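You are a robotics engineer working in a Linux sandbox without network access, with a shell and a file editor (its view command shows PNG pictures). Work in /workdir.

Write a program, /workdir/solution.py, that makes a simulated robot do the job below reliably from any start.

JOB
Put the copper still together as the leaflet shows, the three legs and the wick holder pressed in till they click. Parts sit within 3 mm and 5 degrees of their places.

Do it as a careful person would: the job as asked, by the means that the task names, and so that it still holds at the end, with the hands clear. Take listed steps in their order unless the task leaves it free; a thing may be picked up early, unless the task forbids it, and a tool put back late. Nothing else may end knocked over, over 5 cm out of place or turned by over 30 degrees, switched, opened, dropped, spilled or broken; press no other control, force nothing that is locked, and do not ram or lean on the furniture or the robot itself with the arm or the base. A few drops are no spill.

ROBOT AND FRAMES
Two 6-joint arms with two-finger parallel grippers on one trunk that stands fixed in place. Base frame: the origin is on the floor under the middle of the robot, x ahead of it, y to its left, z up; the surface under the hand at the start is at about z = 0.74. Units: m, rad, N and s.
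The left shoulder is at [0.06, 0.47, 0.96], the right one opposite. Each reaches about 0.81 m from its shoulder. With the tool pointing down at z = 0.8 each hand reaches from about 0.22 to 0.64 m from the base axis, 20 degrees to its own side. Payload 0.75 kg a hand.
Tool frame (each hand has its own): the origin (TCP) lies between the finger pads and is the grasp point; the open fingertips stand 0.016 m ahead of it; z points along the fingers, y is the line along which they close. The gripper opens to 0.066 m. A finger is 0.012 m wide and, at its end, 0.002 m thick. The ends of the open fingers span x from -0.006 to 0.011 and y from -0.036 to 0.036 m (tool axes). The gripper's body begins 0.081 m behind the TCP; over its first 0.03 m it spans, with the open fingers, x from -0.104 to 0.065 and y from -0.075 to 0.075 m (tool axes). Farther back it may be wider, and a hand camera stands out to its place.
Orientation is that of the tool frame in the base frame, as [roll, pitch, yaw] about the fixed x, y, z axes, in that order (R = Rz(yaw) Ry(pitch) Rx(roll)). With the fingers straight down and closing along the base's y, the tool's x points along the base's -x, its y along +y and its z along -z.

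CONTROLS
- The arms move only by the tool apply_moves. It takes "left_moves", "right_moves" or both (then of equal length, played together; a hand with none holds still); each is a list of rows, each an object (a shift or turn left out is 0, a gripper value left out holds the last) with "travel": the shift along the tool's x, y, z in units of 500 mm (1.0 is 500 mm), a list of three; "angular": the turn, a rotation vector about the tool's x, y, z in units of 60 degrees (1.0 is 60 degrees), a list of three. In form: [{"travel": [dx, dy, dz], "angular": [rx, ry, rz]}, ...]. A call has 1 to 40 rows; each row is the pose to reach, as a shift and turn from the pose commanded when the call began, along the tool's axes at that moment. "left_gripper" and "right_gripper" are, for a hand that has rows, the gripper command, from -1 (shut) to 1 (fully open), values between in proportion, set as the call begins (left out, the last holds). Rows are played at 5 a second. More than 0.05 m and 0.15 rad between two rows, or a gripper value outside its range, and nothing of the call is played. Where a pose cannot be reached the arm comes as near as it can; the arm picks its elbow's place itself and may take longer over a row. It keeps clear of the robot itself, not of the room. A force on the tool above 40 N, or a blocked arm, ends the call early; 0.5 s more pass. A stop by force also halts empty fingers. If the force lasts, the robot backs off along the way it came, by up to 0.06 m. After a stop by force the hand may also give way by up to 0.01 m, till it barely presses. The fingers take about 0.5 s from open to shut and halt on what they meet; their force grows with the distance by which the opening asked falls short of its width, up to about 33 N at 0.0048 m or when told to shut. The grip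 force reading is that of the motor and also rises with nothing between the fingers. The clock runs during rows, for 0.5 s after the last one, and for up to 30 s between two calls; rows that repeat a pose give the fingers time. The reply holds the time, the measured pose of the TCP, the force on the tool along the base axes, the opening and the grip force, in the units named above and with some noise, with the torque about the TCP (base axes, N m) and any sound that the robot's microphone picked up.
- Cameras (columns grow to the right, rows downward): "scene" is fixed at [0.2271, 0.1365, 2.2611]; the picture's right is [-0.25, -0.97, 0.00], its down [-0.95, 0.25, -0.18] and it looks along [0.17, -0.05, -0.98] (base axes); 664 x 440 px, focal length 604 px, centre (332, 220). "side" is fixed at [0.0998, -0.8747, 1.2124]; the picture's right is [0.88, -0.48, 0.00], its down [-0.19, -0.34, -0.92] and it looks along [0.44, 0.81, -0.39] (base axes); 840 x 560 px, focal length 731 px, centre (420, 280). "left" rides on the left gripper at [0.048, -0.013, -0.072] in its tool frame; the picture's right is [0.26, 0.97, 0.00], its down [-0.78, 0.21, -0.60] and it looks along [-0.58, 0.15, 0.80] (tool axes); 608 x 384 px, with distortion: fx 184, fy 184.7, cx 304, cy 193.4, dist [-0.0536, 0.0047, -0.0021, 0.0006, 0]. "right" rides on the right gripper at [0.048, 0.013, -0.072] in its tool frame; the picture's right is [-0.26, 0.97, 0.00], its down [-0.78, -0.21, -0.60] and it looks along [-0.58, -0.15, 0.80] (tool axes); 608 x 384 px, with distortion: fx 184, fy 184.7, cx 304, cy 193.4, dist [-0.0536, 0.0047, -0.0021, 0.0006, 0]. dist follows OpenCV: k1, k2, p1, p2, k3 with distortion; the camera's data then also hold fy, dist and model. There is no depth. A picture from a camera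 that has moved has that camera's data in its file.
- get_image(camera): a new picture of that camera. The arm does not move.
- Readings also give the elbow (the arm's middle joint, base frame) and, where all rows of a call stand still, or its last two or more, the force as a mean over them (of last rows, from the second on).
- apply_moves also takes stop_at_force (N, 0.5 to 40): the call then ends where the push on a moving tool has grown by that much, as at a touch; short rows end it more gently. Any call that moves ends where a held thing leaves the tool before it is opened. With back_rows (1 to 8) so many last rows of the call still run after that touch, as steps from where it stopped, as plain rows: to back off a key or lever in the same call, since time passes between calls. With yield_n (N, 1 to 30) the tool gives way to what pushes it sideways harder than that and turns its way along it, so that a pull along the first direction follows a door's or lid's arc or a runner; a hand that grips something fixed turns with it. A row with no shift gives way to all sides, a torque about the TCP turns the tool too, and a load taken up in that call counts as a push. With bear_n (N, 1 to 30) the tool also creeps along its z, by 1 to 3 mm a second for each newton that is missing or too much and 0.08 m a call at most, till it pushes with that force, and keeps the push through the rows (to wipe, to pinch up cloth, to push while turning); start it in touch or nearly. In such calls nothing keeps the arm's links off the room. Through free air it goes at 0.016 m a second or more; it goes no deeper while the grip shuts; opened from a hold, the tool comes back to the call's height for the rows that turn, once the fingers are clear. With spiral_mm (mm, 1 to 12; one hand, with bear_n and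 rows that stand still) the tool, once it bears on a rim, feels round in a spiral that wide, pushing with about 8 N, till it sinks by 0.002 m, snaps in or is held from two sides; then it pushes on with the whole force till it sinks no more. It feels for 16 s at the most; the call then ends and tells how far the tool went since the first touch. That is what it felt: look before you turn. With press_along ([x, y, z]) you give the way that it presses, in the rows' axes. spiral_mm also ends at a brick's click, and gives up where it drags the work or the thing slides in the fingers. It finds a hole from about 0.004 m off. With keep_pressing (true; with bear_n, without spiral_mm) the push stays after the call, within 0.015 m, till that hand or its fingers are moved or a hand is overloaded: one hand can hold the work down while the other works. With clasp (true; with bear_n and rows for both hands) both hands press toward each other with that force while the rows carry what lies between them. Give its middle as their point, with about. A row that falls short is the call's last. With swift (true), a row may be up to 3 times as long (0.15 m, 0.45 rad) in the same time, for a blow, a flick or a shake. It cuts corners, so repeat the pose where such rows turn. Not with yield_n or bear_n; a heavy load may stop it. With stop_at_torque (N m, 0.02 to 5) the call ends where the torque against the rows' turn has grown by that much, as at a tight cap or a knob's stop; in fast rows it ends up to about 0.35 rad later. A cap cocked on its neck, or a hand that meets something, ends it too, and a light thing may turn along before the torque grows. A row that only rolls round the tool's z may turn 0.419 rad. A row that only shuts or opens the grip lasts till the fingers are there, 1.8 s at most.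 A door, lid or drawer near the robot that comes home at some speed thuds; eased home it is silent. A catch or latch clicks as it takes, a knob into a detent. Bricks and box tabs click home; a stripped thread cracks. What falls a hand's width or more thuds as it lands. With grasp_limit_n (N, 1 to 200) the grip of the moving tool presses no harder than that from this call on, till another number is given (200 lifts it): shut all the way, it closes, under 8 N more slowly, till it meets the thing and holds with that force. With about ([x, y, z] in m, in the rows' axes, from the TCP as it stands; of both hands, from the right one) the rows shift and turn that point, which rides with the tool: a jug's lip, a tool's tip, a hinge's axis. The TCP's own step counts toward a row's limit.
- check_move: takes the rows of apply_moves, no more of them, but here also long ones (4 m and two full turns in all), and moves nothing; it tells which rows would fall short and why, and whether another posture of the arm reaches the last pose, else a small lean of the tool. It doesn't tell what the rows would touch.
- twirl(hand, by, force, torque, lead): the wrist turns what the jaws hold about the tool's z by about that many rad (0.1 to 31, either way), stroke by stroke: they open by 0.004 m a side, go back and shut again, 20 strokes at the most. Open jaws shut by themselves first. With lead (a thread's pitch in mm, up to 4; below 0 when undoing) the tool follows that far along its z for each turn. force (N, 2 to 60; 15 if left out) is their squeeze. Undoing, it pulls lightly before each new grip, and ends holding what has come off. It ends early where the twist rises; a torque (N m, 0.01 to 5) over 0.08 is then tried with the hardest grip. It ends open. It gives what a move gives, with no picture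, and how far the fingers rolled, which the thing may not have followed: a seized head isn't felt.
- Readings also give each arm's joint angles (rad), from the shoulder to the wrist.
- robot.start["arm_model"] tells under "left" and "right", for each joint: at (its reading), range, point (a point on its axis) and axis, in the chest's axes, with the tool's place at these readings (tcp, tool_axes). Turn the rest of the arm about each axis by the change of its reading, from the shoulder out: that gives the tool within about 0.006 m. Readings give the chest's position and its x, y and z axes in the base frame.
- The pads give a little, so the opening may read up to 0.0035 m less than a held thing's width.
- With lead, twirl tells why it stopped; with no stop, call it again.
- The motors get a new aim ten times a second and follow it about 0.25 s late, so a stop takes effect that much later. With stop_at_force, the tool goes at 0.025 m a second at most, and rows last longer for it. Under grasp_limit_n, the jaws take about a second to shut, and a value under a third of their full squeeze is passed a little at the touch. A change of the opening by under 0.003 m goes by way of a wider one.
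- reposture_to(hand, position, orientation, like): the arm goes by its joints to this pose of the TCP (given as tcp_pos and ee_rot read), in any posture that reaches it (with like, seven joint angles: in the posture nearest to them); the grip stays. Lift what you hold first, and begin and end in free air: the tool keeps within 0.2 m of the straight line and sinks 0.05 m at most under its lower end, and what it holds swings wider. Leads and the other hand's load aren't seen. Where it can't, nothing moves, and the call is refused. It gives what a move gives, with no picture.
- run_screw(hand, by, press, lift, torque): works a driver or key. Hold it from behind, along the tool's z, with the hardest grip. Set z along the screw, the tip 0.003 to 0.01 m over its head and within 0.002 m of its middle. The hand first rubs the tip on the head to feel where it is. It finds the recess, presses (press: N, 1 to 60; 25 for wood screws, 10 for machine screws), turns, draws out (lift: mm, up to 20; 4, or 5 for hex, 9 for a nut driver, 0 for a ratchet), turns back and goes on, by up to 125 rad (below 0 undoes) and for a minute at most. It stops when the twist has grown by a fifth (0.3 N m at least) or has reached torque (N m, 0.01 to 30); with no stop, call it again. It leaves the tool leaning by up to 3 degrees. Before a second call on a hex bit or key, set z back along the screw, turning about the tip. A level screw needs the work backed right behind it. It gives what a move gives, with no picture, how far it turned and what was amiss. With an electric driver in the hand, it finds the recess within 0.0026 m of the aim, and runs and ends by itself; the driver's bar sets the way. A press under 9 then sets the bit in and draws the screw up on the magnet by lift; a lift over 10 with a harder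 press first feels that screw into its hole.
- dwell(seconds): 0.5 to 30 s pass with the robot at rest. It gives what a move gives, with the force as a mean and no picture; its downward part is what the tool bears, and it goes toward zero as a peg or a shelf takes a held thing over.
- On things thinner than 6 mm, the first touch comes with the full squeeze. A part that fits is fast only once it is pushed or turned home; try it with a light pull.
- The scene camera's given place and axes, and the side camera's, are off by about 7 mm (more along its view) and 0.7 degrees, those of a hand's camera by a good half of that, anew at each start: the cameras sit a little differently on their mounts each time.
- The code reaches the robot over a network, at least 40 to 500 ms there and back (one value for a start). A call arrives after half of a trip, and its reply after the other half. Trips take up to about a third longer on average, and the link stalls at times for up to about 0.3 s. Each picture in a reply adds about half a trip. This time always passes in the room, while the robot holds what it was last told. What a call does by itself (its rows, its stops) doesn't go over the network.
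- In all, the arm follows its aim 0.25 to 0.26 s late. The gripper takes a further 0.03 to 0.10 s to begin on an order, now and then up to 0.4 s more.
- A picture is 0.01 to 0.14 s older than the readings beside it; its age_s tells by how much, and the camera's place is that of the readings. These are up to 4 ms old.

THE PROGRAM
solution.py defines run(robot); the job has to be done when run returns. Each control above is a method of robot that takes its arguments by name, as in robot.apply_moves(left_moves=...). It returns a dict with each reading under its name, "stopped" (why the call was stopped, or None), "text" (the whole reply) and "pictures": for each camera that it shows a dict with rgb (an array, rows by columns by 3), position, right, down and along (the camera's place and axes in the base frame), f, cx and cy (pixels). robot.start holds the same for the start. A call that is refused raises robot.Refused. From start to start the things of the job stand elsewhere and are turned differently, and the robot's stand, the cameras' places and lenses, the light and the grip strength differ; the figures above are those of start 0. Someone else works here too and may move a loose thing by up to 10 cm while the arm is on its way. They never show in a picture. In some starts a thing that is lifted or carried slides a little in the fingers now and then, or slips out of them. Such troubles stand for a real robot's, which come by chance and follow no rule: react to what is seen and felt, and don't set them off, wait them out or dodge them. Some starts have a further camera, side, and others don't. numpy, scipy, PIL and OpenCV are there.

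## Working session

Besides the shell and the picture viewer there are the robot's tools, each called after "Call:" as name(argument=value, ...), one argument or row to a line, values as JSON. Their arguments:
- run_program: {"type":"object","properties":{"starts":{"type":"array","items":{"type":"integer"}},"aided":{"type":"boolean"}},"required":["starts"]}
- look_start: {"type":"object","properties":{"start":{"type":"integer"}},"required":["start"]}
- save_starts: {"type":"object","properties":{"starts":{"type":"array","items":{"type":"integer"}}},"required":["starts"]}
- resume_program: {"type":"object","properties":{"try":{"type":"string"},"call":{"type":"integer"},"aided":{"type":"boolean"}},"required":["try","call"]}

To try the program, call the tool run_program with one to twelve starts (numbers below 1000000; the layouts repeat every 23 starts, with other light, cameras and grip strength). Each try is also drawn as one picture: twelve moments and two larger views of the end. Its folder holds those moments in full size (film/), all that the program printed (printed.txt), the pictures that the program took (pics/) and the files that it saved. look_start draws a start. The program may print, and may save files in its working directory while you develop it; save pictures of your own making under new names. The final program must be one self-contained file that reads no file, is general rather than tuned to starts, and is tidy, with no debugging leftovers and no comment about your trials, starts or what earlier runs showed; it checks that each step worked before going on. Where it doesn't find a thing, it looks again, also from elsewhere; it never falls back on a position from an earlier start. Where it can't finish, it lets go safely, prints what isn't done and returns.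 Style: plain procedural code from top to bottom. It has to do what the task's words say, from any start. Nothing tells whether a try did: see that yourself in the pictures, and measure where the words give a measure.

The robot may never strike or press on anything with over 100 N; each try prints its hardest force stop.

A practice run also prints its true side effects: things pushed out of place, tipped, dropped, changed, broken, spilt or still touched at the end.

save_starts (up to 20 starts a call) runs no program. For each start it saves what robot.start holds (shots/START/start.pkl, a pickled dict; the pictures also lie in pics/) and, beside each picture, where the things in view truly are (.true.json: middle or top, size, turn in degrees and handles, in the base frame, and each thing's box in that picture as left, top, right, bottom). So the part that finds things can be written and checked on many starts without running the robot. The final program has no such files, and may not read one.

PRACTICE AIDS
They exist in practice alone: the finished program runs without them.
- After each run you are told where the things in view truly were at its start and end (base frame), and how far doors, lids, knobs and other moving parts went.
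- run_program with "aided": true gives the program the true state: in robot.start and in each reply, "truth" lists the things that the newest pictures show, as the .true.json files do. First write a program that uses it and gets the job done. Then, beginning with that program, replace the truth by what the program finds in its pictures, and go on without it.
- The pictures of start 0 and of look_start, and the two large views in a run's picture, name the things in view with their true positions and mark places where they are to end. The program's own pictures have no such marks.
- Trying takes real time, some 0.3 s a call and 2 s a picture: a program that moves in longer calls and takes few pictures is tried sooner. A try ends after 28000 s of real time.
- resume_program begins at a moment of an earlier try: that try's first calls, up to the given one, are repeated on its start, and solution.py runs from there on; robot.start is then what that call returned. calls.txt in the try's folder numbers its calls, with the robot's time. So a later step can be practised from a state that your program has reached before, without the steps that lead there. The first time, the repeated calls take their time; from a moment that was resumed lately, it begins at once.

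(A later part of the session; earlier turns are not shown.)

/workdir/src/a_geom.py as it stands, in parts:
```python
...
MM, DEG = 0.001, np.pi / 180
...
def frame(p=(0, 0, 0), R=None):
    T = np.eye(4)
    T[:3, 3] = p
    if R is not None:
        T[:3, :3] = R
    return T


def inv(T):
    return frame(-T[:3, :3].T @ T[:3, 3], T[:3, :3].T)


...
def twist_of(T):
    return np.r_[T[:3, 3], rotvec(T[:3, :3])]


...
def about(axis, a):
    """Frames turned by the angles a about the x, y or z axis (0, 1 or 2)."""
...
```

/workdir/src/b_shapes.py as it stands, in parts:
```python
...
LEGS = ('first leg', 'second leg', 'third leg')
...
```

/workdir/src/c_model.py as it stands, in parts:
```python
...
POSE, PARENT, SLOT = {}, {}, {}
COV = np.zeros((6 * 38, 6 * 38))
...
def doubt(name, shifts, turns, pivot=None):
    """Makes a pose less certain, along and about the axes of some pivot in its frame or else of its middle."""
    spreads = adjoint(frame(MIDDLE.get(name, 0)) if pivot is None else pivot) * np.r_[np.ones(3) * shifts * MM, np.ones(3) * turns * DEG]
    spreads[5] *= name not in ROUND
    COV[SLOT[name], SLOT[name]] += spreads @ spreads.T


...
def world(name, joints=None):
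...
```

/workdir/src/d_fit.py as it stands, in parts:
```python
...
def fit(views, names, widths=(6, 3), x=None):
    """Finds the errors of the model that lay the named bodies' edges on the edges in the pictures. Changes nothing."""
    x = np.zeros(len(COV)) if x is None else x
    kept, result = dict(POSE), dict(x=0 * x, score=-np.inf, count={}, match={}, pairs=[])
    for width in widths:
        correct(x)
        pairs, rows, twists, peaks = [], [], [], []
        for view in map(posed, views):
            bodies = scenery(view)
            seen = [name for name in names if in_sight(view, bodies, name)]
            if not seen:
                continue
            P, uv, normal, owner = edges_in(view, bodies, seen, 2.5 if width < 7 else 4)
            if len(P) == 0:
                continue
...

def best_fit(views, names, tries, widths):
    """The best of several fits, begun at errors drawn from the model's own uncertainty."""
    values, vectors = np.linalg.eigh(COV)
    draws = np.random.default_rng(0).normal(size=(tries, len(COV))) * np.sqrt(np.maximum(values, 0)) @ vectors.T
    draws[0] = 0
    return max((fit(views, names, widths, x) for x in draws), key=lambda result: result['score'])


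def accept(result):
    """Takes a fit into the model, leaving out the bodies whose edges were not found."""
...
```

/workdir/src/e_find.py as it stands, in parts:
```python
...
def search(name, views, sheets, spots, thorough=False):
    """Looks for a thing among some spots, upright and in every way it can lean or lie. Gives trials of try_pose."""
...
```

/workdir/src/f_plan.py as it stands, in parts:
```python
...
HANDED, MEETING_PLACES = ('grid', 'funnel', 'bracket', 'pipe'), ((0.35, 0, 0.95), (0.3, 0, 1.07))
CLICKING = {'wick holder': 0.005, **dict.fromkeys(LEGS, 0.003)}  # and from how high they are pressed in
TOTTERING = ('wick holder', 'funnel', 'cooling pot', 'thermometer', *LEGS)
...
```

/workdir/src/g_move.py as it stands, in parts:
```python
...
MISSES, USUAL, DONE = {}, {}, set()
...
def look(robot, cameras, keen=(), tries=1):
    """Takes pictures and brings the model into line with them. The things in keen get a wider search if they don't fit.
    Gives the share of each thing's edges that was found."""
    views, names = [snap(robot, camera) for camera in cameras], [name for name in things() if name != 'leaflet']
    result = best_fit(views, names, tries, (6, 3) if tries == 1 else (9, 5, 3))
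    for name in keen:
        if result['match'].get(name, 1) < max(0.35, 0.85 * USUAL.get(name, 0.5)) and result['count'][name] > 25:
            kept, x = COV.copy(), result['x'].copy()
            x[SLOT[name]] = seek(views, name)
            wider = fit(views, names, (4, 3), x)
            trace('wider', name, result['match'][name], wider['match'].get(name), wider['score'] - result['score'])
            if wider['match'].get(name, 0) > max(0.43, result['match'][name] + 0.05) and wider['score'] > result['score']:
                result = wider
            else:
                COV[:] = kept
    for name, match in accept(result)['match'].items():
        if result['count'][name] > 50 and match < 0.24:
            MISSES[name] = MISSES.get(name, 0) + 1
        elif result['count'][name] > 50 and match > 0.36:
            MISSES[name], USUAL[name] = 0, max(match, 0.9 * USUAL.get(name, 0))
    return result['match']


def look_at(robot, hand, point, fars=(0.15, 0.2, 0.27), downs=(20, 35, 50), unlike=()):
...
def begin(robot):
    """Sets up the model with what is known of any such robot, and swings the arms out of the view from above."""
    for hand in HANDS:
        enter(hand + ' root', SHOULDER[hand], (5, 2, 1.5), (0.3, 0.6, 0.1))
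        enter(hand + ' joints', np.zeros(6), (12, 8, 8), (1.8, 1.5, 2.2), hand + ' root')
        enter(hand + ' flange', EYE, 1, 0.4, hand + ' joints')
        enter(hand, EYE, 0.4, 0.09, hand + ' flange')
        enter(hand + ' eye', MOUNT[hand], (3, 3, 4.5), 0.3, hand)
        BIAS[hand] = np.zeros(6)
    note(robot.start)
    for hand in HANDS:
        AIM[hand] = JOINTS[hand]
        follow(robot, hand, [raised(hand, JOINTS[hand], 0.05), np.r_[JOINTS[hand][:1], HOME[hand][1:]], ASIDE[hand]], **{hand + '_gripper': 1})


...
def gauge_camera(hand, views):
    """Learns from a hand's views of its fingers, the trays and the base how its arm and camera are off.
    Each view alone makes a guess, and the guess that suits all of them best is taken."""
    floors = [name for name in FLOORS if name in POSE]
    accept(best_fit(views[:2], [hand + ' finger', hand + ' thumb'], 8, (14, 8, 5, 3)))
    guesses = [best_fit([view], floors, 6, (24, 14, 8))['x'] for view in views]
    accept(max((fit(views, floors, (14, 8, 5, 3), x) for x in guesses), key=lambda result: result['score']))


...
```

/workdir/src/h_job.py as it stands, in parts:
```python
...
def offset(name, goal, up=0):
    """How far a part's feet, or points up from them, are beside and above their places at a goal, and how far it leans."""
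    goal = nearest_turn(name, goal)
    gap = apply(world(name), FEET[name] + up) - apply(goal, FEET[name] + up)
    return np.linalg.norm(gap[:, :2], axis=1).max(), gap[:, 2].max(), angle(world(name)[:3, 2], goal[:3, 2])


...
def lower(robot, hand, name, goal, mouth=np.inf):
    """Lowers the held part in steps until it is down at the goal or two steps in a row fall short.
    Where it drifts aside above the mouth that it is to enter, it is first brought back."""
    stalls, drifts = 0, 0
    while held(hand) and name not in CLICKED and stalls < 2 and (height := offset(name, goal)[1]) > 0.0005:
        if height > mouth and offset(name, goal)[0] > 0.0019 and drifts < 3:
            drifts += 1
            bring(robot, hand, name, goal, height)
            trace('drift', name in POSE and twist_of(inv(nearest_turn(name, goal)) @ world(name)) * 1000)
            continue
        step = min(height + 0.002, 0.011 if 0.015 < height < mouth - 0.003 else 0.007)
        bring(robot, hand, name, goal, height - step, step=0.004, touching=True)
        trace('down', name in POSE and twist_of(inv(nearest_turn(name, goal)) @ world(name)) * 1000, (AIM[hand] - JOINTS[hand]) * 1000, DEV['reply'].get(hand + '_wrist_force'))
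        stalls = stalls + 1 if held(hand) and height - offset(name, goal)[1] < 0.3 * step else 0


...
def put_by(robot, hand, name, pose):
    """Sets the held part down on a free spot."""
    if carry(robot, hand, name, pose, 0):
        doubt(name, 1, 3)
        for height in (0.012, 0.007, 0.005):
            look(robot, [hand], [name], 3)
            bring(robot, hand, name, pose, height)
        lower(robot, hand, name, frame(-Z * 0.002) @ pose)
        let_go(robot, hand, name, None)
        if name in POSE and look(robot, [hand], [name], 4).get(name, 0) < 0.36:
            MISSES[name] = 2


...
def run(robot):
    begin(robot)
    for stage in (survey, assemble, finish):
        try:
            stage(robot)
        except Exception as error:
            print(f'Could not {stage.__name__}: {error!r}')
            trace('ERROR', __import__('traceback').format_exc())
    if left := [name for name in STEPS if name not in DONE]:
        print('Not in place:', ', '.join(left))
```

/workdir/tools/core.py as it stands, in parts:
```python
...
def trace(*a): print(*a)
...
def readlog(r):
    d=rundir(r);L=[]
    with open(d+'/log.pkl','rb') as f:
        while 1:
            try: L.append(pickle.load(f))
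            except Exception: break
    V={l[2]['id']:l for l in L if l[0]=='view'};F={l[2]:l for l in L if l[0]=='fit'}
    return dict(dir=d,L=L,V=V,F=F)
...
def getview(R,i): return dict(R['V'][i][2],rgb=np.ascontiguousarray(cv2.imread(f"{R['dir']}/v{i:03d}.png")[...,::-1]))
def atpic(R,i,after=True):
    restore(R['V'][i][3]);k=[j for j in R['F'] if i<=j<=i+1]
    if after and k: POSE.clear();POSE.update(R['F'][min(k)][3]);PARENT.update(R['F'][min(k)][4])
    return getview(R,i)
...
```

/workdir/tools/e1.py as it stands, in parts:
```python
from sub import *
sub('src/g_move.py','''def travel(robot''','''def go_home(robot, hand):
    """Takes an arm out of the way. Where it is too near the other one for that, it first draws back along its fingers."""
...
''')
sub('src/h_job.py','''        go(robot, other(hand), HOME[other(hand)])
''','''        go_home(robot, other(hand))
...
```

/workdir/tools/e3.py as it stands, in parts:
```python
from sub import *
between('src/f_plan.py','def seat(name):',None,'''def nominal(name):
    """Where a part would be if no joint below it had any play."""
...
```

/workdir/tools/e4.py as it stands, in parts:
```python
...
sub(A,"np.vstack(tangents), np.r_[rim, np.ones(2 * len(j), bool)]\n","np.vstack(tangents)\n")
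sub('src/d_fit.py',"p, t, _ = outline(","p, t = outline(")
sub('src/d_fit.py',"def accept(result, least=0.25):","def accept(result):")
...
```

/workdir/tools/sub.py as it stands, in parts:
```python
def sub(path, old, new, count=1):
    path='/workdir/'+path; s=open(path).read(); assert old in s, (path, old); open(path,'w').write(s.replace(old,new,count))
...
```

```bash
cd /workdir; cp -r src src_v25; cat tools/sub.py tools/o1.py; cd tools; cat > ed1.py <<'E'
from sub import *
sub('src/g_move.py',"""    accept(best_fit(views[:2], [hand + ' finger', hand + ' thumb'], 8, (14, 8, 5, 3)))
    guesses = [best_fit([view], floors, 6, (24, 14, 8))['x'] for view in views]
    accept(max((fit(views, floors, (14, 8, 5, 3), x) for x in guesses), key=lambda result: result['score']))
""","""    guesses = [error(hand + ' eye', shift * MM) for shift in np.mgrid[-8:9:4, -6:7:4, -15:16:6].reshape(3, -1).T]
    accept(fittest(fit(views[:2], [hand + ' finger', hand + ' thumb'], (14, 8, 5, 3), x) for x in guesses))
    guesses = [best_fit([view], floors, 6, (24, 14, 8))['x'] for view in views]
    accept(fittest(fit(views, floors, (14, 8, 5, 3), x) for x in guesses))
""")
sub('src/g_move.py',"""    Each view alone makes a guess, and the guess that suits all of them best is taken.""","""    The camera is tried all about its mount. For the arm each view makes a guess, and the one that suits all is taken.""")
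sub('src/g_move.py',"(3, 3, 4.5), 0.3, hand)","(3, 3, 5.5), 0.3, hand)")
sub('src/g_move.py',"""        x = np.zeros(len(COV))
        x[SLOT[name]][:3] = slide * MM * world(name)[2, :3]
        trials.append(fit(views, names, (7, 4, 3), x))
    return max(trials, key=lambda result: result['score'])['x'][SLOT[name]]
""","""        trials.append(fit(views, names, (7, 4, 3), error(name, slide * MM * world(name)[2, :3])))
    return fittest(trials)['x'][SLOT[name]]


def check_holes(views):
    \"\"\"Only its small holes tell how the ring is turned in the fingers, so other turns about its axis are tried too.\"\"\"
    kept = COV.copy()
    doubt('ring', 0, (0, 0, 15))
    trials = [fit(views, ['ring'], (6, 3), error('ring', turn=turn * DEG * Z)) for turn in (0, -6, 6, -12, 12, -18, 18)]
    trace('holes', np.array([t['score'] for t in trials]), fittest(trials)['x'][SLOT['ring']] * 1000)
    if fittest(trials)['score'] > trials[0]['score'] + 1.5:
        accept(fittest(trials))
    else:
        COV[:] = kept
""")
sub('src/g_move.py',"""            MISSES[name], USUAL[name] = 0, max(match, 0.9 * USUAL.get(name, 0))
""","""            MISSES[name], USUAL[name] = 0, max(match, 0.9 * USUAL.get(name, 0))
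    if PARENT.get('ring') in cameras and result['match'].get('ring', 0) > 0.36:
        check_holes(views)
""")
sub('src/d_fit.py',"""def best_fit(views""","""def fittest(results):
    return max(results, key=lambda result: result['score'])


def error(name, shift=(0, 0, 0), turn=(0, 0, 0)):
    \"\"\"Errors of the model that only shift and turn one thing, along and about its own axes.\"\"\"
    x = np.zeros(len(COV))
    x[SLOT[name]] = *shift, *turn
    return x


def best_fit(views""")
sub('src/d_fit.py',"return max((fit(views, names, widths, x) for x in draws), key=lambda result: result['score'])","return fittest(fit(views, names, widths, x) for x in draws)")
sub('src/h_job.py',"""        except Exception as error:
            print(f'Could not {stage.__name__}: {error!r}')""","""        except Exception as trouble:
            print(f'Could not {stage.__name__}: {trouble!r}')""")
E
python3 ed1.py; cd ..; grep -n "\berror\b" src/*.py | grep -v '"""\|#'; for f in runs/028_start13{1,7,8}/trace.txt; do awk '/STEP/{r=($0 ~ /STEP (ring|pot|grid|column)/)} r&&/ (check|down|push|drift|PLACED|plan) /' $f | cut -c1-150; echo; done
```

```text
def sub(path, old, new, count=1):
    path='/workdir/'+path; s=open(path).read(); assert old in s, (path, old); open(path,'w').write(s.replace(old,new,count))
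def between(path, a, b, new):
    path='/workdir/'+path; s=open(path).read(); i=s.index(a); j=s.index(b,i+1) if b else len(s); open(path,'w').write(s[:i]+new+s[j:])
from core import *
import collections
ideal={n:np.array([-65,-4.]) for n in ('burner','wick holder','ring','pot','grid','column','onion head','thermometer')}
ideal.update({n:np.array([80,-4.]) for n in ('bottle','funnel','cooling pot','coil')});ideal['bracket']=np.array([80,9.5]);ideal['pipe']=np.array([7.5,-4])
allo=collections.defaultdict(list)
for d in sorted(sum((glob.glob(f'/workdir/runs/{p}_*') for p in sys.argv[1:]),[])):
    R=readlog(d.split('/')[-1]);E=[l for l in R['L'] if l[0]=='end']
    if not E or len(E[0][2]['DONE'])<17: continue
    T={}
    for i in sorted(R['V'])[-5:]:
        for t in R['V'][i][4] or []: T[FULL.get(t['name'],t['name'])]=t
    b=T['base'];Rb=rot(Z*np.radians(b['yaw']))[:2,:2];s=''
    for n,p in ideal.items():
        if n in T:
            o=(np.array(T[n]['centre'][:2])-b['centre'][:2])*1000-Rb@p;allo[n].append([*o,T[n]['tilt']]);s+=f" {n[:4]} {np.hypot(*o):.1f}/{T[n]['tilt']}"
    print(d[-8:],s)
for n,o in allo.items():
    o=np.array(o);r=np.hypot(o[:,0],o[:,1]);print(n,len(o),'mean',o.mean(0),'sd',o.std(0),'max',r.max().round(1),'>2.5',(r>2.5).sum(),'>3',(r>3).sum())
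src/d_fit.py:183:def error(name, shift=(0, 0, 0), turn=(0, 0, 0)):
src/g_move.py:182:        trials.append(fit(views, names, (7, 4, 3), error(name, slide * MM * world(name)[2, :3])))
src/g_move.py:190:    trials = [fit(views, ['ring'], (6, 3), error('ring', turn=turn * DEG * Z)) for turn in (0, -6, 6, -12, 12, -18, 18)]
src/g_move.py:370:    guesses = [error(hand + ' eye', shift * MM) for shift in np.mgrid[-8:9:4, -6:7:4, -15:16:6].reshape(3, -1).T]
[239 p103 435s] plan ring left -3.82 False
[255 p109 468s] check 0.72 0.69 0.69 [-1.6  0.7 22.5 -7.3 17.   6.3]
[258 p111 471s] check 0.74 0.68 0.68 [ 1.1  2.3 17.6  7.7 -6.6  0.8]
[261 p113 473s] check 0.75 0.68 0.68 [-0.3  0.  13.8  2.8  2.5 -0.6]
[262 p113 475s] down [ 0.2  0.4  7.8  3.   0.2 -3.7] [ 1.6 23.4  5.8 -3.7 -2.2 -5.4] [-0.1, 0.1, 4.0]
[263 p113 476s] down [-0.1  0.2  1.9  1.1  0.3 -3.5] [-0.4 23.5  6.3  0.8 -4.3 -7.8] [1.7, -1.6, 3.6]
[264 p113 477s] down [ 0.1  0.4  0.2  3.  -1.7 -3. ] [-1.6 26.2  4.3  2.  -2.6 -6.8] [3.5, -2.6, 8.0]
[266 p115 477s] check 0.71 0.69 0.69 [ 0.1  0.4  0.5 13.8 -8.2 -5.5]
[271 p117 483s] check 0.76 0.68 0.68 [-0.7 -0.1 -0.2  0.9 -0.3 -2.1]
[271 p117 483s] PLACED ring 0.79 -0.13 0.05 [-65.7  -4.1  89. ] [-65.7  -4.1  89. ]
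[271 p117 483s] plan pot left -0.8 False
[291 p125 519s] check 0.54 0.69 0.71 [-0.7  0.4 24.8 12.7 10.1  0. ]
[294 p127 522s] check 0.58 0.69 0.7 [ 2.4 -0.6 13.7 -3.9 -3.3  0. ]
[297 p129 524s] check 0.58 0.68 0.71 [ 1.4 -0.1 13.7 -3.9 -3.9 -0. ]
[298 p129 526s] down [ 1.6 -0.3  8.1  0.3 -7.3  0. ] [-1.4 22.9  6.5 -0.5  0.7 -2. ] [-0.5, 1.4, -1.1]
[299 p129 527s] down [ 1.7 -0.3  5.3 -2.2 -8.1 -0. ] [ 1.7 26.8  8.  -5.  -2.8  4. ] [4.0, -2.1, 9.6]
[300 p129 528s] down [ 1.2 -0.1  1.4 -1.2 -6.4 -0. ] [-0.1 26.2  6.  -4.2 -2.2  2.2] [4.0, -1.3, 1.2]
[301 p129 529s] down [ 1.1 -0.   0.1 -1.2 -6.4 -0. ] [-0.1 26.1  0.2 -3.5  5.3  0.2] [5.2, -4.3, 4.4]
[303 p131 529s] check 0.55 0.68 0.68 [ 0.9  0.  -0.1 -0.3 -3.   0. ]
[308 p133 536s] check 0.61 0.68 0.71 [ 1.1 -0.2 -0.7 -2.3  2.3  0. ]
[308 p133 536s] PLACED pot 1.11 -0.67 0.19 [-64.6  -3.   85.6] [ 0.3  0.4 -3.4]
[308 p133 536s] plan grid left -4.65 False
[326 p140 570s] check 0.64 0.63 0.61 [ 2.1  0.2 32.4 10.4  2.1  0. ]
[329 p142 573s] check 0.65 0.6 0.62 [ 0.7 -1.4 23.2 -4.5  1.8  0. ]
[332 p144 575s] check 0.63 0.57 0.61 [ 0.3 -1.2 22.4 -5.4  2.1  0. ]
[333 p144 577s] down [ 0.1 -0.2 15.5 -6.4  0.1 -0. ] [-2.2 26.5 -5.4  4.6  6.7 -4.3] [3.7, -0.8, 2.9]
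[334 p144 579s] down [ 0.1 -0.8  9.2 -6.3 -0.1  0. ] [-1.6 23.2  2.5  3.8  1.3 -3.5] [2.3, -1.5, 1.5]
[335 p144 580s] down [ 0.9 -1.1  2.7 -5.  -3.4  0. ] [-0.8 21.9  6.1 -2.8  1.2  1.3] [3.4, -2.1, 3.1]
[336 p144 581s] down [  0.4  -2.    0.8 -11.2   4.3  -0. ] [-1.8 25.8  2.   6.1  7.2  1.5] [6.7, -1.2, 8.9]
[337 p144 582s] down [  0.4  -1.3   0.7 -11.6   6.7  -0. ] [ -5.    0.6   0.8  17.4   8.5 -13.5] [13.8, -6.5, 4.2]
[338 p144 584s] down [  0.3  -1.8   0.7 -11.    4.4  -0. ] [-3.2 25.7 -7.4 12.6 12.9 -6.7] [-3.3, 3.0, 4.3]
[340 p146 584s] check 0.56 0.58 0.62 [ 0.1 -1.1  0.1  3.5  9.  -0. ]
[345 p148 589s] check 0.65 0.63 0.61 [ 0.1 -1.4  0.1  2.7 -2.1 -0. ]
[345 p148 589s] PLACED grid 1.39 0.15 0.2 [-63.9  -2.3 140.3] [ 0.5 -0.4 54.6]
[345 p148 589s] plan column left -1.34 False
[361 p154 625s] check 0.56 0.62 0.67 [ 1.5  0.9 27.4  9.   4.9  0. ]
[364 p156 629s] check 0.59 0.63 0.67 [-0.7 -2.2 15.3 -7.8  0.9 -0. ]
[367 p158 630s] check 0.59 0.64 0.66 [ 0.   1.  14.3  2.8 -0.7 -0. ]
[368 p158 632s] down [ 0.6 -1.1  9.8 -4.4 -3.  -0. ] [ 0.2 22.  12.5 -2.6 -5.5 -1.4] [2.4, -1.1, 1.5]
[369 p158 634s] down [ 0.3 -1.3  5.4 -5.3 -1.5  0. ] [ 0.2 15.9 12.9  1.3 -5.5 -4.1] [4.8, -4.1, 2.1]
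[370 p158 635s] down [ 0.8 -1.4  1.1 -7.  -2.5 -0. ] [-0.1 18.9 10.7  2.3 -2.4 -1. ] [4.2, -3.3, 4.0]
[371 p158 636s] down [ 1.  -1.7  1.  -9.2 -2.7 -0. ] [-2.  21.8  9.2  3.1  3.7 -2. ] [-0.1, -0.3, 4.4]
[372 p158 637s] down [ 0.9 -1.5  1.1 -8.8 -3.5 -0. ] [-2.1 24.7  7.9  2.5  7.  -0.9] [-0.1, 0.6, 5.3]
[374 p160 637s] check 0.54 0.67 0.66 [ 0.5 -1.5  0.7 -6.5 -1.9  0. ]
[379 p162 643s] check 0.58 0.64 0.65 [-0.1 -0.7  1.4 -3.2 -3.5 -0. ]
[379 p162 643s] PLACED column 0.66 1.38 0.27 [-64.1  -3.3 147.2] [-0.4 -0.3 61.4]

[243 p110 455s] plan ring left -2.63 False
[259 p116 491s] check 0.66 0.59 0.59 [  -0.7   -0.2   25.3   -4.1   15.  -101.4]
[262 p118 495s] check 0.67 0.58 0.58 [ 1.2  2.4 14.4  5.9  2.7 -3.5]
[265 p120 497s] check 0.66 0.58 0.58 [ 1.8  0.2 12.7  3.4 -6.8 -2.8]
[268 p122 500s] check 0.66 0.59 0.59 [-0.3 -1.1 14.  -6.5  0.1 -0.7]
[269 p122 502s] down [ 0.3 -0.1  6.8 -2.3 -1.1 -3.6] [-2.2 19.6  8.6  5.8 -5.6 -8.1] [-1.6, 1.5, 1.1]
[270 p122 504s] down [ 0.7  0.4  0.7 -0.3 -3.1 -5. ] [ -2.1  20.3  10.4   6.6  -5.4 -10.3] [1.9, -0.8, 3.3]
[271 p122 505s] down [ 0.6  0.4  0.2 -0.3 -3.1 -5.1] [ -2.6  17.7  11.6   6.9  -8.4 -10.9] [0.1, -1.2, 2.2]
[273 p124 505s] check 0.64 0.58 0.58 [ 0.4  0.7 -0.1 -0.1 -3.2 -2.4]
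[278 p126 512s] check 0.69 0.58 0.58 [ 0.2  0.6 -0.5 -1.6  0.4  2.5]
[278 p126 512s] PLACED ring 0.71 -0.45 0.1 [-64.8  -3.4  88.7] [-64.8  -3.4  88.7]
[278 p126 512s] plan pot left -0.69 False
[294 p132 546s] check 0.46 0.66 0.57 [-0.1  2.5 27.  15.   7.5  0. ]
[297 p134 551s] check 0.46 0.65 0.58 [ 3.6 -2.5 20.5 -3.9 -7.3 -0. ]
[300 p136 554s] check 0.47 0.62 0.58 [ 2.  -0.7 13.4  0.  -5.4 -0. ]
[303 p138 556s] check 0.47 0.61 0.58 [-0.8 -0.4 10.9 -3.   4.9  0. ]
[304 p138 559s] down [ 0.1 -0.3  3.9 -2.   4.5 -0. ] [ -2.7  16.7  15.1   7.2 -12.5  -5.5] [2.1, -1.8, 0.9]
[305 p138 561s] down [ 1.7  0.6 -0.   0.5 -3.1  0. ] [-2.9  4.8 14.2  2.  -8.3 -3.6] [7.5, -4.9, 2.8]
[307 p140 561s] check 0.48 0.64 0.58 [ 1.2  0.7 -0.2  7.2  5.7  0. ]
[312 p142 567s] check 0.49 0.64 0.58 [ 1.1  0.3 -0.9 -4.   8.  -0. ]
[312 p142 567s] PLACED pot 1.18 -0.9 0.51 [-64.9  -2.7  85.3] [ 0.1  0.4 -3.6]
[312 p142 567s] plan grid left -5.77 False
[332 p150 612s] check 0.63 0.45 0.54 [  0.3  -1.4  37.5   9.2 -12.6  -0. ]
[335 p152 615s] check 0.59 0.46 0.54 [-1.9 -0.2 24.   0.7  1.3 -0. ]
[338 p154 618s] check 0.56 0.47 0.55 [-1.1  1.4 21.5 10.4  2.1  0. ]
[341 p156 620s] check 0.59 0.52 0.54 [-0.  -1.2 20.7 -4.4 -0.1 -0. ]
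[342 p156 623s] down [ 0.6 -0.2 15.6 -3.  -5.5  0. ] [ 1.3 24.8  3.6 -0.5 -1.   0.4] [1.4, -2.5, 2.3]
[343 p156 624s] down [ 0.5  0.2 10.8 -3.6 -4.6 -0. ] [-0.2 26.1  2.5 -1.1 -1.5  0.3] [1.4, -2.7, 3.2]
[344 p156 626s] down [ 0.5  0.3  4.2 -0.8 -3.4 -0. ] [-1.6 22.5  2.6 -1.2 -1.2  0.2] [2.4, -1.5, 2.1]
[345 p156 627s] down [ 1.1 -0.4  1.1 -1.5 -9.7  0. ] [-0.5 28.1 -0.5 -6.2  4.2 -1.8] [3.4, -2.9, 5.4]
[346 p156 628s] down [ 1.2 -0.3  1.   3.1 -7.8 -0. ] [  2.9  23.2   3.5 -10.5  -0.1   2. ] [-1.5, 1.1, 4.6]
[347 p156 630s] down [ 1.6 -0.4  0.9  1.8 -8.1  0. ] [  2.5  13.1   9.1 -10.   -3.4  -0.4] [5.0, -8.3, 8.0]
[349 p158 630s] check 0.46 0.43 0.55 [ -1.1  -2.   -3.7 -75.7 152.    0. ]
[354 p160 637s] check 0.47 0.48 0.55 [ -1.6  -0.9  -2.7 -96.3 161.7  -0. ]
[354 p160 637s] PLACED grid 1.84 -2.72 10.78 [-64.3  -4.8 137.4] [-1.8 -1.8 51.6]
[354 p160 637s] plan grid left -8.62 False
[376 p169 680s] check 0.57 0.52 0.59 [-0.3  2.4 37.6  1.  10.8  0. ]
[379 p171 684s] check 0.58 0.5 0.58 [ 1.2  1.1 25.9  1.4  3.6 -0. ]
[382 p173 686s] check 0.54 0.53 0.58 [ 1.5  0.7 19.9  4.7 -0.3 -0. ]
[385 p175 688s] check 0.54 0.52 0.59 [-0.1  0.1 21.1  8.5  2.1  0. ]
[386 p175 691s] down [ 1.  -1.2 15.7  1.1 -5.5 -0. ] [ 4.2 25.3  4.  -1.7 -0.4  1.4] [1.6, -0.2, 4.5]
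[387 p175 693s] down [ 0.   1.8  9.6  0.2 -5.   0. ] [-1.3 25.5  1.   1.2  1.7  1.5] [8.2, -3.5, 9.7]
[388 p175 694s] down [-0.5  2.1  3.6  0.5 -3.1  0. ] [-6.  25.7  1.1  2.7 -0.3 -1.4] [5.8, -0.6, 5.8]
[389 p175 696s] down [-0.4  2.1  1.7  0.4 -5.6  0. ] [-6.4 29.3  3.2  2.7 -3.6 -1.9] [7.6, -2.2, 13.9]
[390 p175 697s] down [-0.4  2.1  1.6  0.4 -5.6 -0. ] [-6.6 28.3 -1.2  5.  -3.4 -7.5] [3.3, 1.3, 10.0]
[391 p175 698s] down [-0.4  2.   1.7  0.4 -5.7 -0. ] [-6.2 29.2 -3.1  4.5 -1.9 -5.3] [-0.3, 2.6, 7.1]
[393 p177 698s] check 0.46 0.53 0.58 [   3.3   -0.9    3.6 -155.9 -304.    -0. ]
[396 p179 704s] check 0.61 0.58 0.58 [   3.    -0.8   19.3 -151.4 -302.2   -0. ]
[398 p181 704s] check 0.62 0.56 0.59 [   3.4   -0.7   21.  -152.1 -308.3   -0. ]
[400 p183 704s] check 0.62 0.55 0.59 [   3.5   -0.7   21.9 -152.6 -311.5   -0. ]
[402 p185 704s] check 0.61 0.53 0.59 [   3.8   -0.6   22.5 -150.4 -313.7   -0. ]
[404 p187 704s] check 0.59 0.5 0.56 [   4.1   -0.7   23.2 -147.9 -314.    -0. ]
[414 p190 732s] down [ 1.1 -1.3  3.7 -8.3 -8.5  0. ] [  1.4  35.4 -13.4   4.1   2.8  -1.7] [-4.4, 5.1, 6.2]
[415 p190 733s] down [ 1.2 -1.3  3.7 -8.2 -8.5  0. ] [ -0.3  36.1 -12.7   5.4   8.5  -3.5] [-8.4, 10.2, 4.7]
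[419 p191 739s] plan grid left -3.7 False
[435 p197 769s] check 0.56 0.49 0.63 [ 2.   0.4 37.9 -7.1  1.1 -0. ]
[438 p199 773s] check 0.59 0.52 0.64 [ 1.4 -0.8 28.3 -1.7 -2.6  0. ]
[441 p201 776s] check 0.57 0.52 0.64 [ 0.9 -0.7 21.9  0.2 -2.8 -0. ]
[442 p201 778s] down [-0.5 -0.1 12.2 -0.1 -1.5  0. ] [ 2.  12.4 -7.3 -2.   8.5 -0.9] [6.6, -5.4, 2.7]
[443 p201 780s] down [-0.4 -0.   5.2  0.2 -0.7 -0. ] [ 1.8 23.7  1.2 -2.4 -1.2  3. ] [1.9, -1.6, 2.3]
[444 p201 782s] down [ 0.6 -0.8  0.4 -2.8 -5.7  0. ] [ 1.3 25.1  4.6 -0.1 -0.5 -2.1] [6.0, -2.7, 11.7]
[446 p203 782s] check 0.38 0.5 0.63 [ 0.3 -0.8  0.3 -1.2 -0.1 -0. ]
[451 p205 789s] check 0.48 0.5 0.63 [ 0.8 -0.9  0.4  1.9  9.1  0. ]
[451 p205 789s] PLACED grid 1.24 0.45 0.53 [-63.8  -3.1 140.9] [ 0.2 -0.5 54.8]
[453 p206 796s] plan column left -1.11 False
[469 p212 832s] check 0.5 0.54 0.66 [ 0.4 -1.4 28.3 -6.8 16.2 -0. ]
[472 p214 836s] check 0.45 0.55 0.65 [-0.8  0.2 14.5  1.8  0.8 -0. ]
[473 p214 838s] down [-0.1 -0.3  7.3 -0.7  0.2  0. ] [ 1.8 21.5  4.7  0.2 -2.6 -1.8] [-6.5, 4.4, -1.4]
[474 p214 840s] down [-0.2 -0.5  3.  -0.8  0.3 -0. ] [  1.1  22.1  13.3   2.1 -11.9  -1.2] [2.3, -1.8, 2.0]
[475 p214 841s] down [ 0.2 -0.6  0.7 -0.1  1.1  0. ] [  1.3  19.   18.6   2.1 -15.4  -0.5] [-0.5, -0.3, 2.6]
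[476 p214 843s] down [ 0.7 -0.9  0.7 -2.  -1.2  0. ] [  0.2 -23.7  17.7   2.1 -11.7  -1. ] [13.2, -9.6, 1.1]
[477 p214 844s] down [ 0.7 -0.8  0.8 -1.9 -1.1  0. ] [ -0.3 -23.1  16.9   2.3 -11.6  -3.1] [11.3, -7.5, -1.6]
[479 p216 844s] check 0.42 0.54 0.64 [ 0.8 -0.9  1.  -7.1 -2.8 -0. ]
[484 p218 850s] check 0.47 0.58 0.67 [ 0.3 -0.8  1.7 -2.3  2.1  0. ]
[484 p218 850s] PLACED column 0.8 1.72 0.18 [-63.9  -3.2 147.8] [-0.2 -0.2 61.7]

[227 p101 393s] plan ring left -2.4 False
[243 p107 427s] check 0.69 0.68 0.68 [-0.7  0.2 22.  -6.8 15.6 -0.1]
[246 p109 430s] check 0.72 0.68 0.68 [ 0.9  0.7 14.7 -2.1 -3.4  2. ]
[249 p111 432s] check 0.72 0.68 0.68 [-0.1  0.3 14.8  5.  -1.4  1.4]
[250 p111 434s] down [ 0.4 -0.1  8.2 -0.1 -1.5  1.4] [ 0.7 22.5  3.6 -0.9 -2.8  3.3] [0.1, -0.1, 1.7]
[251 p111 436s] down [-0.   0.   0.5 -2.1  1.4 -0.4] [ 0.3 18.7  9.4  1.9 -6.9  0.9] [-2.9, 1.9, 1.3]
[252 p111 437s] down [ 0.1  0.4 -0.4  3.  -1.4  0.7] [-0.4  6.9  4.1 -0.4 -2.7  0.2] [8.8, -5.2, 5.6]
[254 p113 437s] check 0.7 0.67 0.67 [ 0.1  0.1 -0.  -0.6 -7.2  4.4]
[259 p115 442s] check 0.75 0.67 0.67 [ 0.2  0.1 -0.2  1.6  0.1 14. ]
[259 p115 442s] PLACED ring 0.8 -0.09 0.09 [-64.8  -3.9  89. ] [-64.8  -3.9  89. ]
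[259 p115 442s] plan pot left -0.62 False
[275 p121 475s] check 0.53 0.73 0.66 [-1.   1.7 22.5  9.1  9.9  0. ]
[278 p123 478s] check 0.54 0.7 0.66 [ 1.3 -0.8 16.4 -0.5 -0.7  0. ]
[281 p125 480s] check 0.51 0.69 0.65 [ 1.1 -0.8 14.6 -1.2 -1.5 -0. ]
[282 p125 482s] down [-0.6  0.4  6.1  1.1  1.  -0. ] [ -0.  -19.5  -1.1  -0.4   0.4   1.1] [12.6, -8.7, -1.1]
[283 p125 484s] down [ 0.5 -0.4 -0.2 -3.4 -3.1  0. ] [ 0.1 25.3  1.   0.6  1.7 -1.3] [2.1, -2.0, 7.9]
[285 p127 484s] check 0.53 0.72 0.66 [ 0.3 -0.2 -0.4 -1.4  3.2 -0. ]
[290 p129 489s] check 0.57 0.7 0.65 [ 0.1 -0.5 -0.5 -4.4  5.4  0. ]
[290 p129 489s] PLACED pot 0.52 -0.51 0.4 [-64.5  -3.9  85.8] [ 0.3 -0.2 -3.2]
[290 p129 489s] plan grid left -4.35 False
[306 p135 522s] check 0.62 0.57 0.61 [-1.9 -0.7 34.3 25.5  8.3 -0. ]
[309 p137 525s] check 0.59 0.54 0.6 [ 0.6 -0.6 22.6 -7.8  3.2 -0. ]
[310 p137 527s] down [ 1.8 -0.3 16.6 -0.4 -9.4 -0. ] [-0.9 18.6  6.5  8.5 -1.1 -8.7] [-0.1, 1.0, 1.9]
[311 p137 529s] down [ 1.7  1.1 12.1  5.7 -8.4  0. ] [ 0.6 20.5 10.   4.3 -1.6 -3.3] [1.5, -0.9, 2.8]
[312 p137 530s] down [ 1.6  0.1  7.5  1.6 -8.4  0. ] [-0.4 19.8 10.1  3.8 -5.4 -6.2] [2.2, -1.6, 3.1]
[313 p137 532s] down [ 2.   1.   2.6  1.5 -8.5 -0. ] [ 0.2 18.7 11.1  3.8 -2.4 -1.8] [0.8, -1.5, 3.2]
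[314 p137 533s] down [ 2.1  1.2  0.5  0.7 -6.1  0. ] [-2.2 18.  14.6  3.7 -5.2  1.9] [0.8, 0.5, 5.0]
[316 p139 533s] check 0.41 0.57 0.61 [  1.9   1.    0.1   1.1 -16.1   0. ]
[321 p141 539s] check 0.59 0.6 0.6 [ 1.8  0.7  0.2  0.7  1.2 -0. ]
[321 p141 539s] PLACED grid 1.89 0.2 0.08 [-63.7  -2.2 140.5] [ 0.7 -0.9 54.6]
[321 p141 539s] plan column left -1.27 False
[339 p148 574s] check 0.54 0.63 0.73 [ 1.7 -1.  29.7  8.3 -1.8 -0. ]
[342 p150 578s] check 0.51 0.63 0.73 [ 0.1 -0.5 17.8 -4.  -0.7  0. ]
[343 p150 580s] down [ 0.7 -0.2 11.6 -1.1 -2.1  0. ] [-1.5 20.2  9.4  2.8 -4.4 -1.8] [2.9, -1.5, 1.2]
[344 p150 582s] down [ 0.1 -0.5  1.7 -1.2 -2.1  0. ] [  0.  -12.6  -6.2  -0.4   9.3   0.7] [14.1, -9.5, 0.0]
[345 p150 583s] down [ 1.1 -1.2  0.7 -5.9 -6.3  0. ] [ 1.3 24.7  8.   1.5 -0.8  0.3] [7.2, -5.5, 11.7]
[346 p150 584s] down [ 1.  -1.1  0.7 -5.9 -6.3 -0. ] [ 0.  25.4  5.7  3.9  6.2 -0.1] [10.1, -6.3, 11.1]
[348 p152 584s] check 0.47 0.66 0.71 [ 0.9 -0.9  0.8 -5.1 -0.6 -0. ]
[353 p154 590s] check 0.51 0.69 0.71 [  0.4  -0.9   0.7 -15.4   7.3  -0. ]
[353 p154 590s] PLACED column 1.02 0.66 0.98 [-64.   -3.8 146.6] [-0.4 -0.6 60.7]
```

```bash
cd /workdir; cat > tools/y1.py <<'E'
import glob,re,sys,collections,numpy as np
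np.set_printoptions(precision=1,suppress=True,linewidth=200)
vec=lambda l:np.array(re.findall(r'\[([^\]]*)\]',l)[1].replace(',',' ').split(),float)
S=collections.defaultdict(list)
for f in sorted(sum((glob.glob(f'/workdir/runs/{p}_*/trace.txt') for p in sys.argv[1:]),[])):
    name=None;downs=[];last=None
    for l in open(f):
        m=re.search(r'\] plan (.*?) (left|right|None)',l)
        if m: name=m[1];downs=[];last=None
        try:
            if '] down [' in l: downs.append(vec(l))
            elif '] check ' in l:
                if downs and last is not None: S[name].append((f.split('/')[-2],np.array(downs),vec(l)))
                downs=[];last=vec(l)
        except Exception: pass
for n,L in S.items():
    tilt=np.array([np.hypot(*c[3:5])/17.45 for _,d,c in L]);h=np.array([d[-1,2] for _,d,c in L]);ok=(h<3)&(tilt<3)
    print(n,len(L),'tilted>3',(tilt>3).sum(),'stalled',(h>3).sum(),'last h pct',np.percentile(h[ok],[5,25,50,75,95]),'check h',np.percentile([c[2] for (_,d,c),o in zip(L,ok) if o],[5,25,50,75,95]),'downs',np.mean([len(d) for _,d,c in L]).round(1))
for r,d,c in S['grid']:
    if np.hypot(*c[3:5])>50 or d[-1,2]>3: print(r,' | '.join(f"{np.hypot(*x[:2]):.1f}@{x[2]:.1f}" for x in d),'=>',c)
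E
python3 tools/y1.py 02[0-8]
```

```text
burner 74 tilted>3 2 stalled 14 last h pct [-0.5 -0.1  0.1  0.3  0.5] check h [-0.4 -0.2 -0.1  0.2  0.6] downs 2.6
wick holder 65 tilted>3 1 stalled 34 last h pct [0.  0.4 0.8 1.2 1.7] check h [0.2 4.8 5.5 6.  6.5] downs 3.5
first leg 63 tilted>3 0 stalled 8 last h pct [-1.9 -0.6 -0.1  0.5  1. ] check h [-0.3  0.2  0.7  1.6  3.1] downs 3.6
second leg 60 tilted>3 0 stalled 2 last h pct [-2.  -0.9 -0.1  0.3  1. ] check h [-0.3  0.   0.6  1.3  3.1] downs 3.8
third leg 65 tilted>3 0 stalled 14 last h pct [-1.5 -0.6  0.   0.4  1. ] check h [-0.3  0.1  0.6  1.8  3.3] downs 3.5
ring 79 tilted>3 5 stalled 22 last h pct [-0.6 -0.3 -0.1  0.2  0.7] check h [-0.3 -0.2  0.   0.2  0.7] downs 3.0
pot 62 tilted>3 2 stalled 10 last h pct [-0.7 -0.2 -0.1  0.2  0.6] check h [-0.6 -0.4 -0.2  0.   0.2] downs 2.9
grid 61 tilted>3 7 stalled 3 last h pct [-0.2  0.1  0.2  0.4  0.9] check h [-0.2  0.   0.1  0.4  0.9] downs 4.3
column 55 tilted>3 0 stalled 2 last h pct [0.1 0.3 0.5 0.7 1.3] check h [0.2 0.4 0.6 0.7 1. ] downs 4.1
onion head 59 tilted>3 1 stalled 8 last h pct [0.  0.3 0.4 0.8 1.2] check h [0.  0.3 0.5 0.8 1.1] downs 4.0
bottle 61 tilted>3 2 stalled 15 last h pct [-0.4 -0.1  0.2  0.4  0.8] check h [-0.3 -0.1  0.2  0.4  0.8] downs 2.7
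funnel 52 tilted>3 0 stalled 0 last h pct [-0.9 -0.5 -0.3  0.1  0.3] check h [-0.8 -0.4 -0.2 -0.1  0.1] downs 3.4
bracket 92 tilted>3 1 stalled 45 last h pct [0.  0.3 0.6 0.8 1.9] check h [0.2 0.4 0.5 0.8 2. ] downs 5.3
cooling pot 57 tilted>3 0 stalled 10 last h pct [-0.4  0.2  0.4  0.7  1. ] check h [-0.2  0.2  0.4  0.6  1.1] downs 7.3
coil 53 tilted>3 1 stalled 5 last h pct [-0.6  0.   0.3  0.5  0.8] check h [-0.4 -0.1  0.3  0.5  0.8] downs 9.2
pipe 51 tilted>3 0 stalled 13 last h pct [-0.2  0.   0.2  0.6  1.6] check h [-0.4 -0.1  0.2  0.5  1.6] downs 3.9
thermometer 46 tilted>3 0 stalled 1 last h pct [-0.4  0.3  0.5  0.8  1.3] check h [-0.4  0.2  0.4  0.6  1.1] downs 4.8
025_start116 3.2@19.4 | 3.3@16.2 | 2.4@13.0 | 3.0@11.2 | 2.9@8.6 | 2.6@3.8 | 1.3@1.9 | 0.9@1.6 | 0.9@1.2 => [  -3.7   -0.7    2.9  -17.3 -110.9   -0. ]
025_start116 0.9@5.1 | 0.8@5.3 => [   1.4   -0.     5.5    8.  -127.2   -0. ]
025_start116 0.2@4.7 | 0.2@4.7 => [   1.1   -0.4    4.6    8.4 -131.3    0. ]
025_start116 1.5@3.7 | 1.5@3.7 => [  -0.5   -0.5    3.7   -5.5 -139.8   -0. ]
025_start116 0.9@2.9 | 0.9@2.9 => [  -1.3   -0.3    2.7   -3.1 -156.1   -0. ]
028_start137 0.6@15.6 | 0.5@10.8 | 0.6@4.2 | 1.2@1.1 | 1.2@1.0 | 1.6@0.9 => [ -1.1  -2.   -3.7 -75.7 152.    0. ]
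028_start137 1.6@15.7 | 1.8@9.6 | 2.2@3.6 | 2.1@1.7 | 2.1@1.6 | 2.0@1.7 => [   3.3   -0.9    3.6 -155.9 -304.    -0. ]
```

```bash
cd /workdir/tools; export OPENBLAS_NUM_THREADS=1; cat > ed2.py <<'E'
from sub import *
sub('src/h_job.py',"offset(name, goal)[1]) > 0.0005:","offset(name, goal)[1]) > 0.0012:")
sub('src/h_job.py',"step = min(height + 0.002, 0.011","step = min(height + 0.001, 0.011")
sub('src/h_job.py',"frame(-Z * 0.002) @ pose)","frame(-Z * 0.003) @ pose)")
sub('src/f_plan.py',"{'wick holder': 0.005, **dict.fromkeys(LEGS, 0.003)}","{'wick holder': 0.004, **dict.fromkeys(LEGS, 0.002)}")
E
python3 ed2.py; cat > x4.py <<'E'
from core import *
for r in ('018_start16','016_start12','016_start9'):
    R=readlog(r);ids=[i for i,l in R['V'].items() if l[3]['PARENT'].get('ring')=='left' and l[2]['eye']=='left eye']
    print(r,ids)
    for i in ids[:4]:
        for spin in (0,4,-8,13):
            views=[atpic(R,i)]
            if i+1 in R['V'] and R['V'][i+1][2]['eye']=='right eye': views.append(getview(R,i+1))
            T=POSE['ring'];POSE['ring']=T@about(2,spin*DEG);t=time.time();check_holes(views)
            print('   ',i,len(views),spin,'->',twist_of(inv(T)@POSE['ring'])*1000,f'{time.time()-t:.1f}s')
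E
python3 x4.py
```

```text
018_start16 []
016_start12 []
016_start9 []
```

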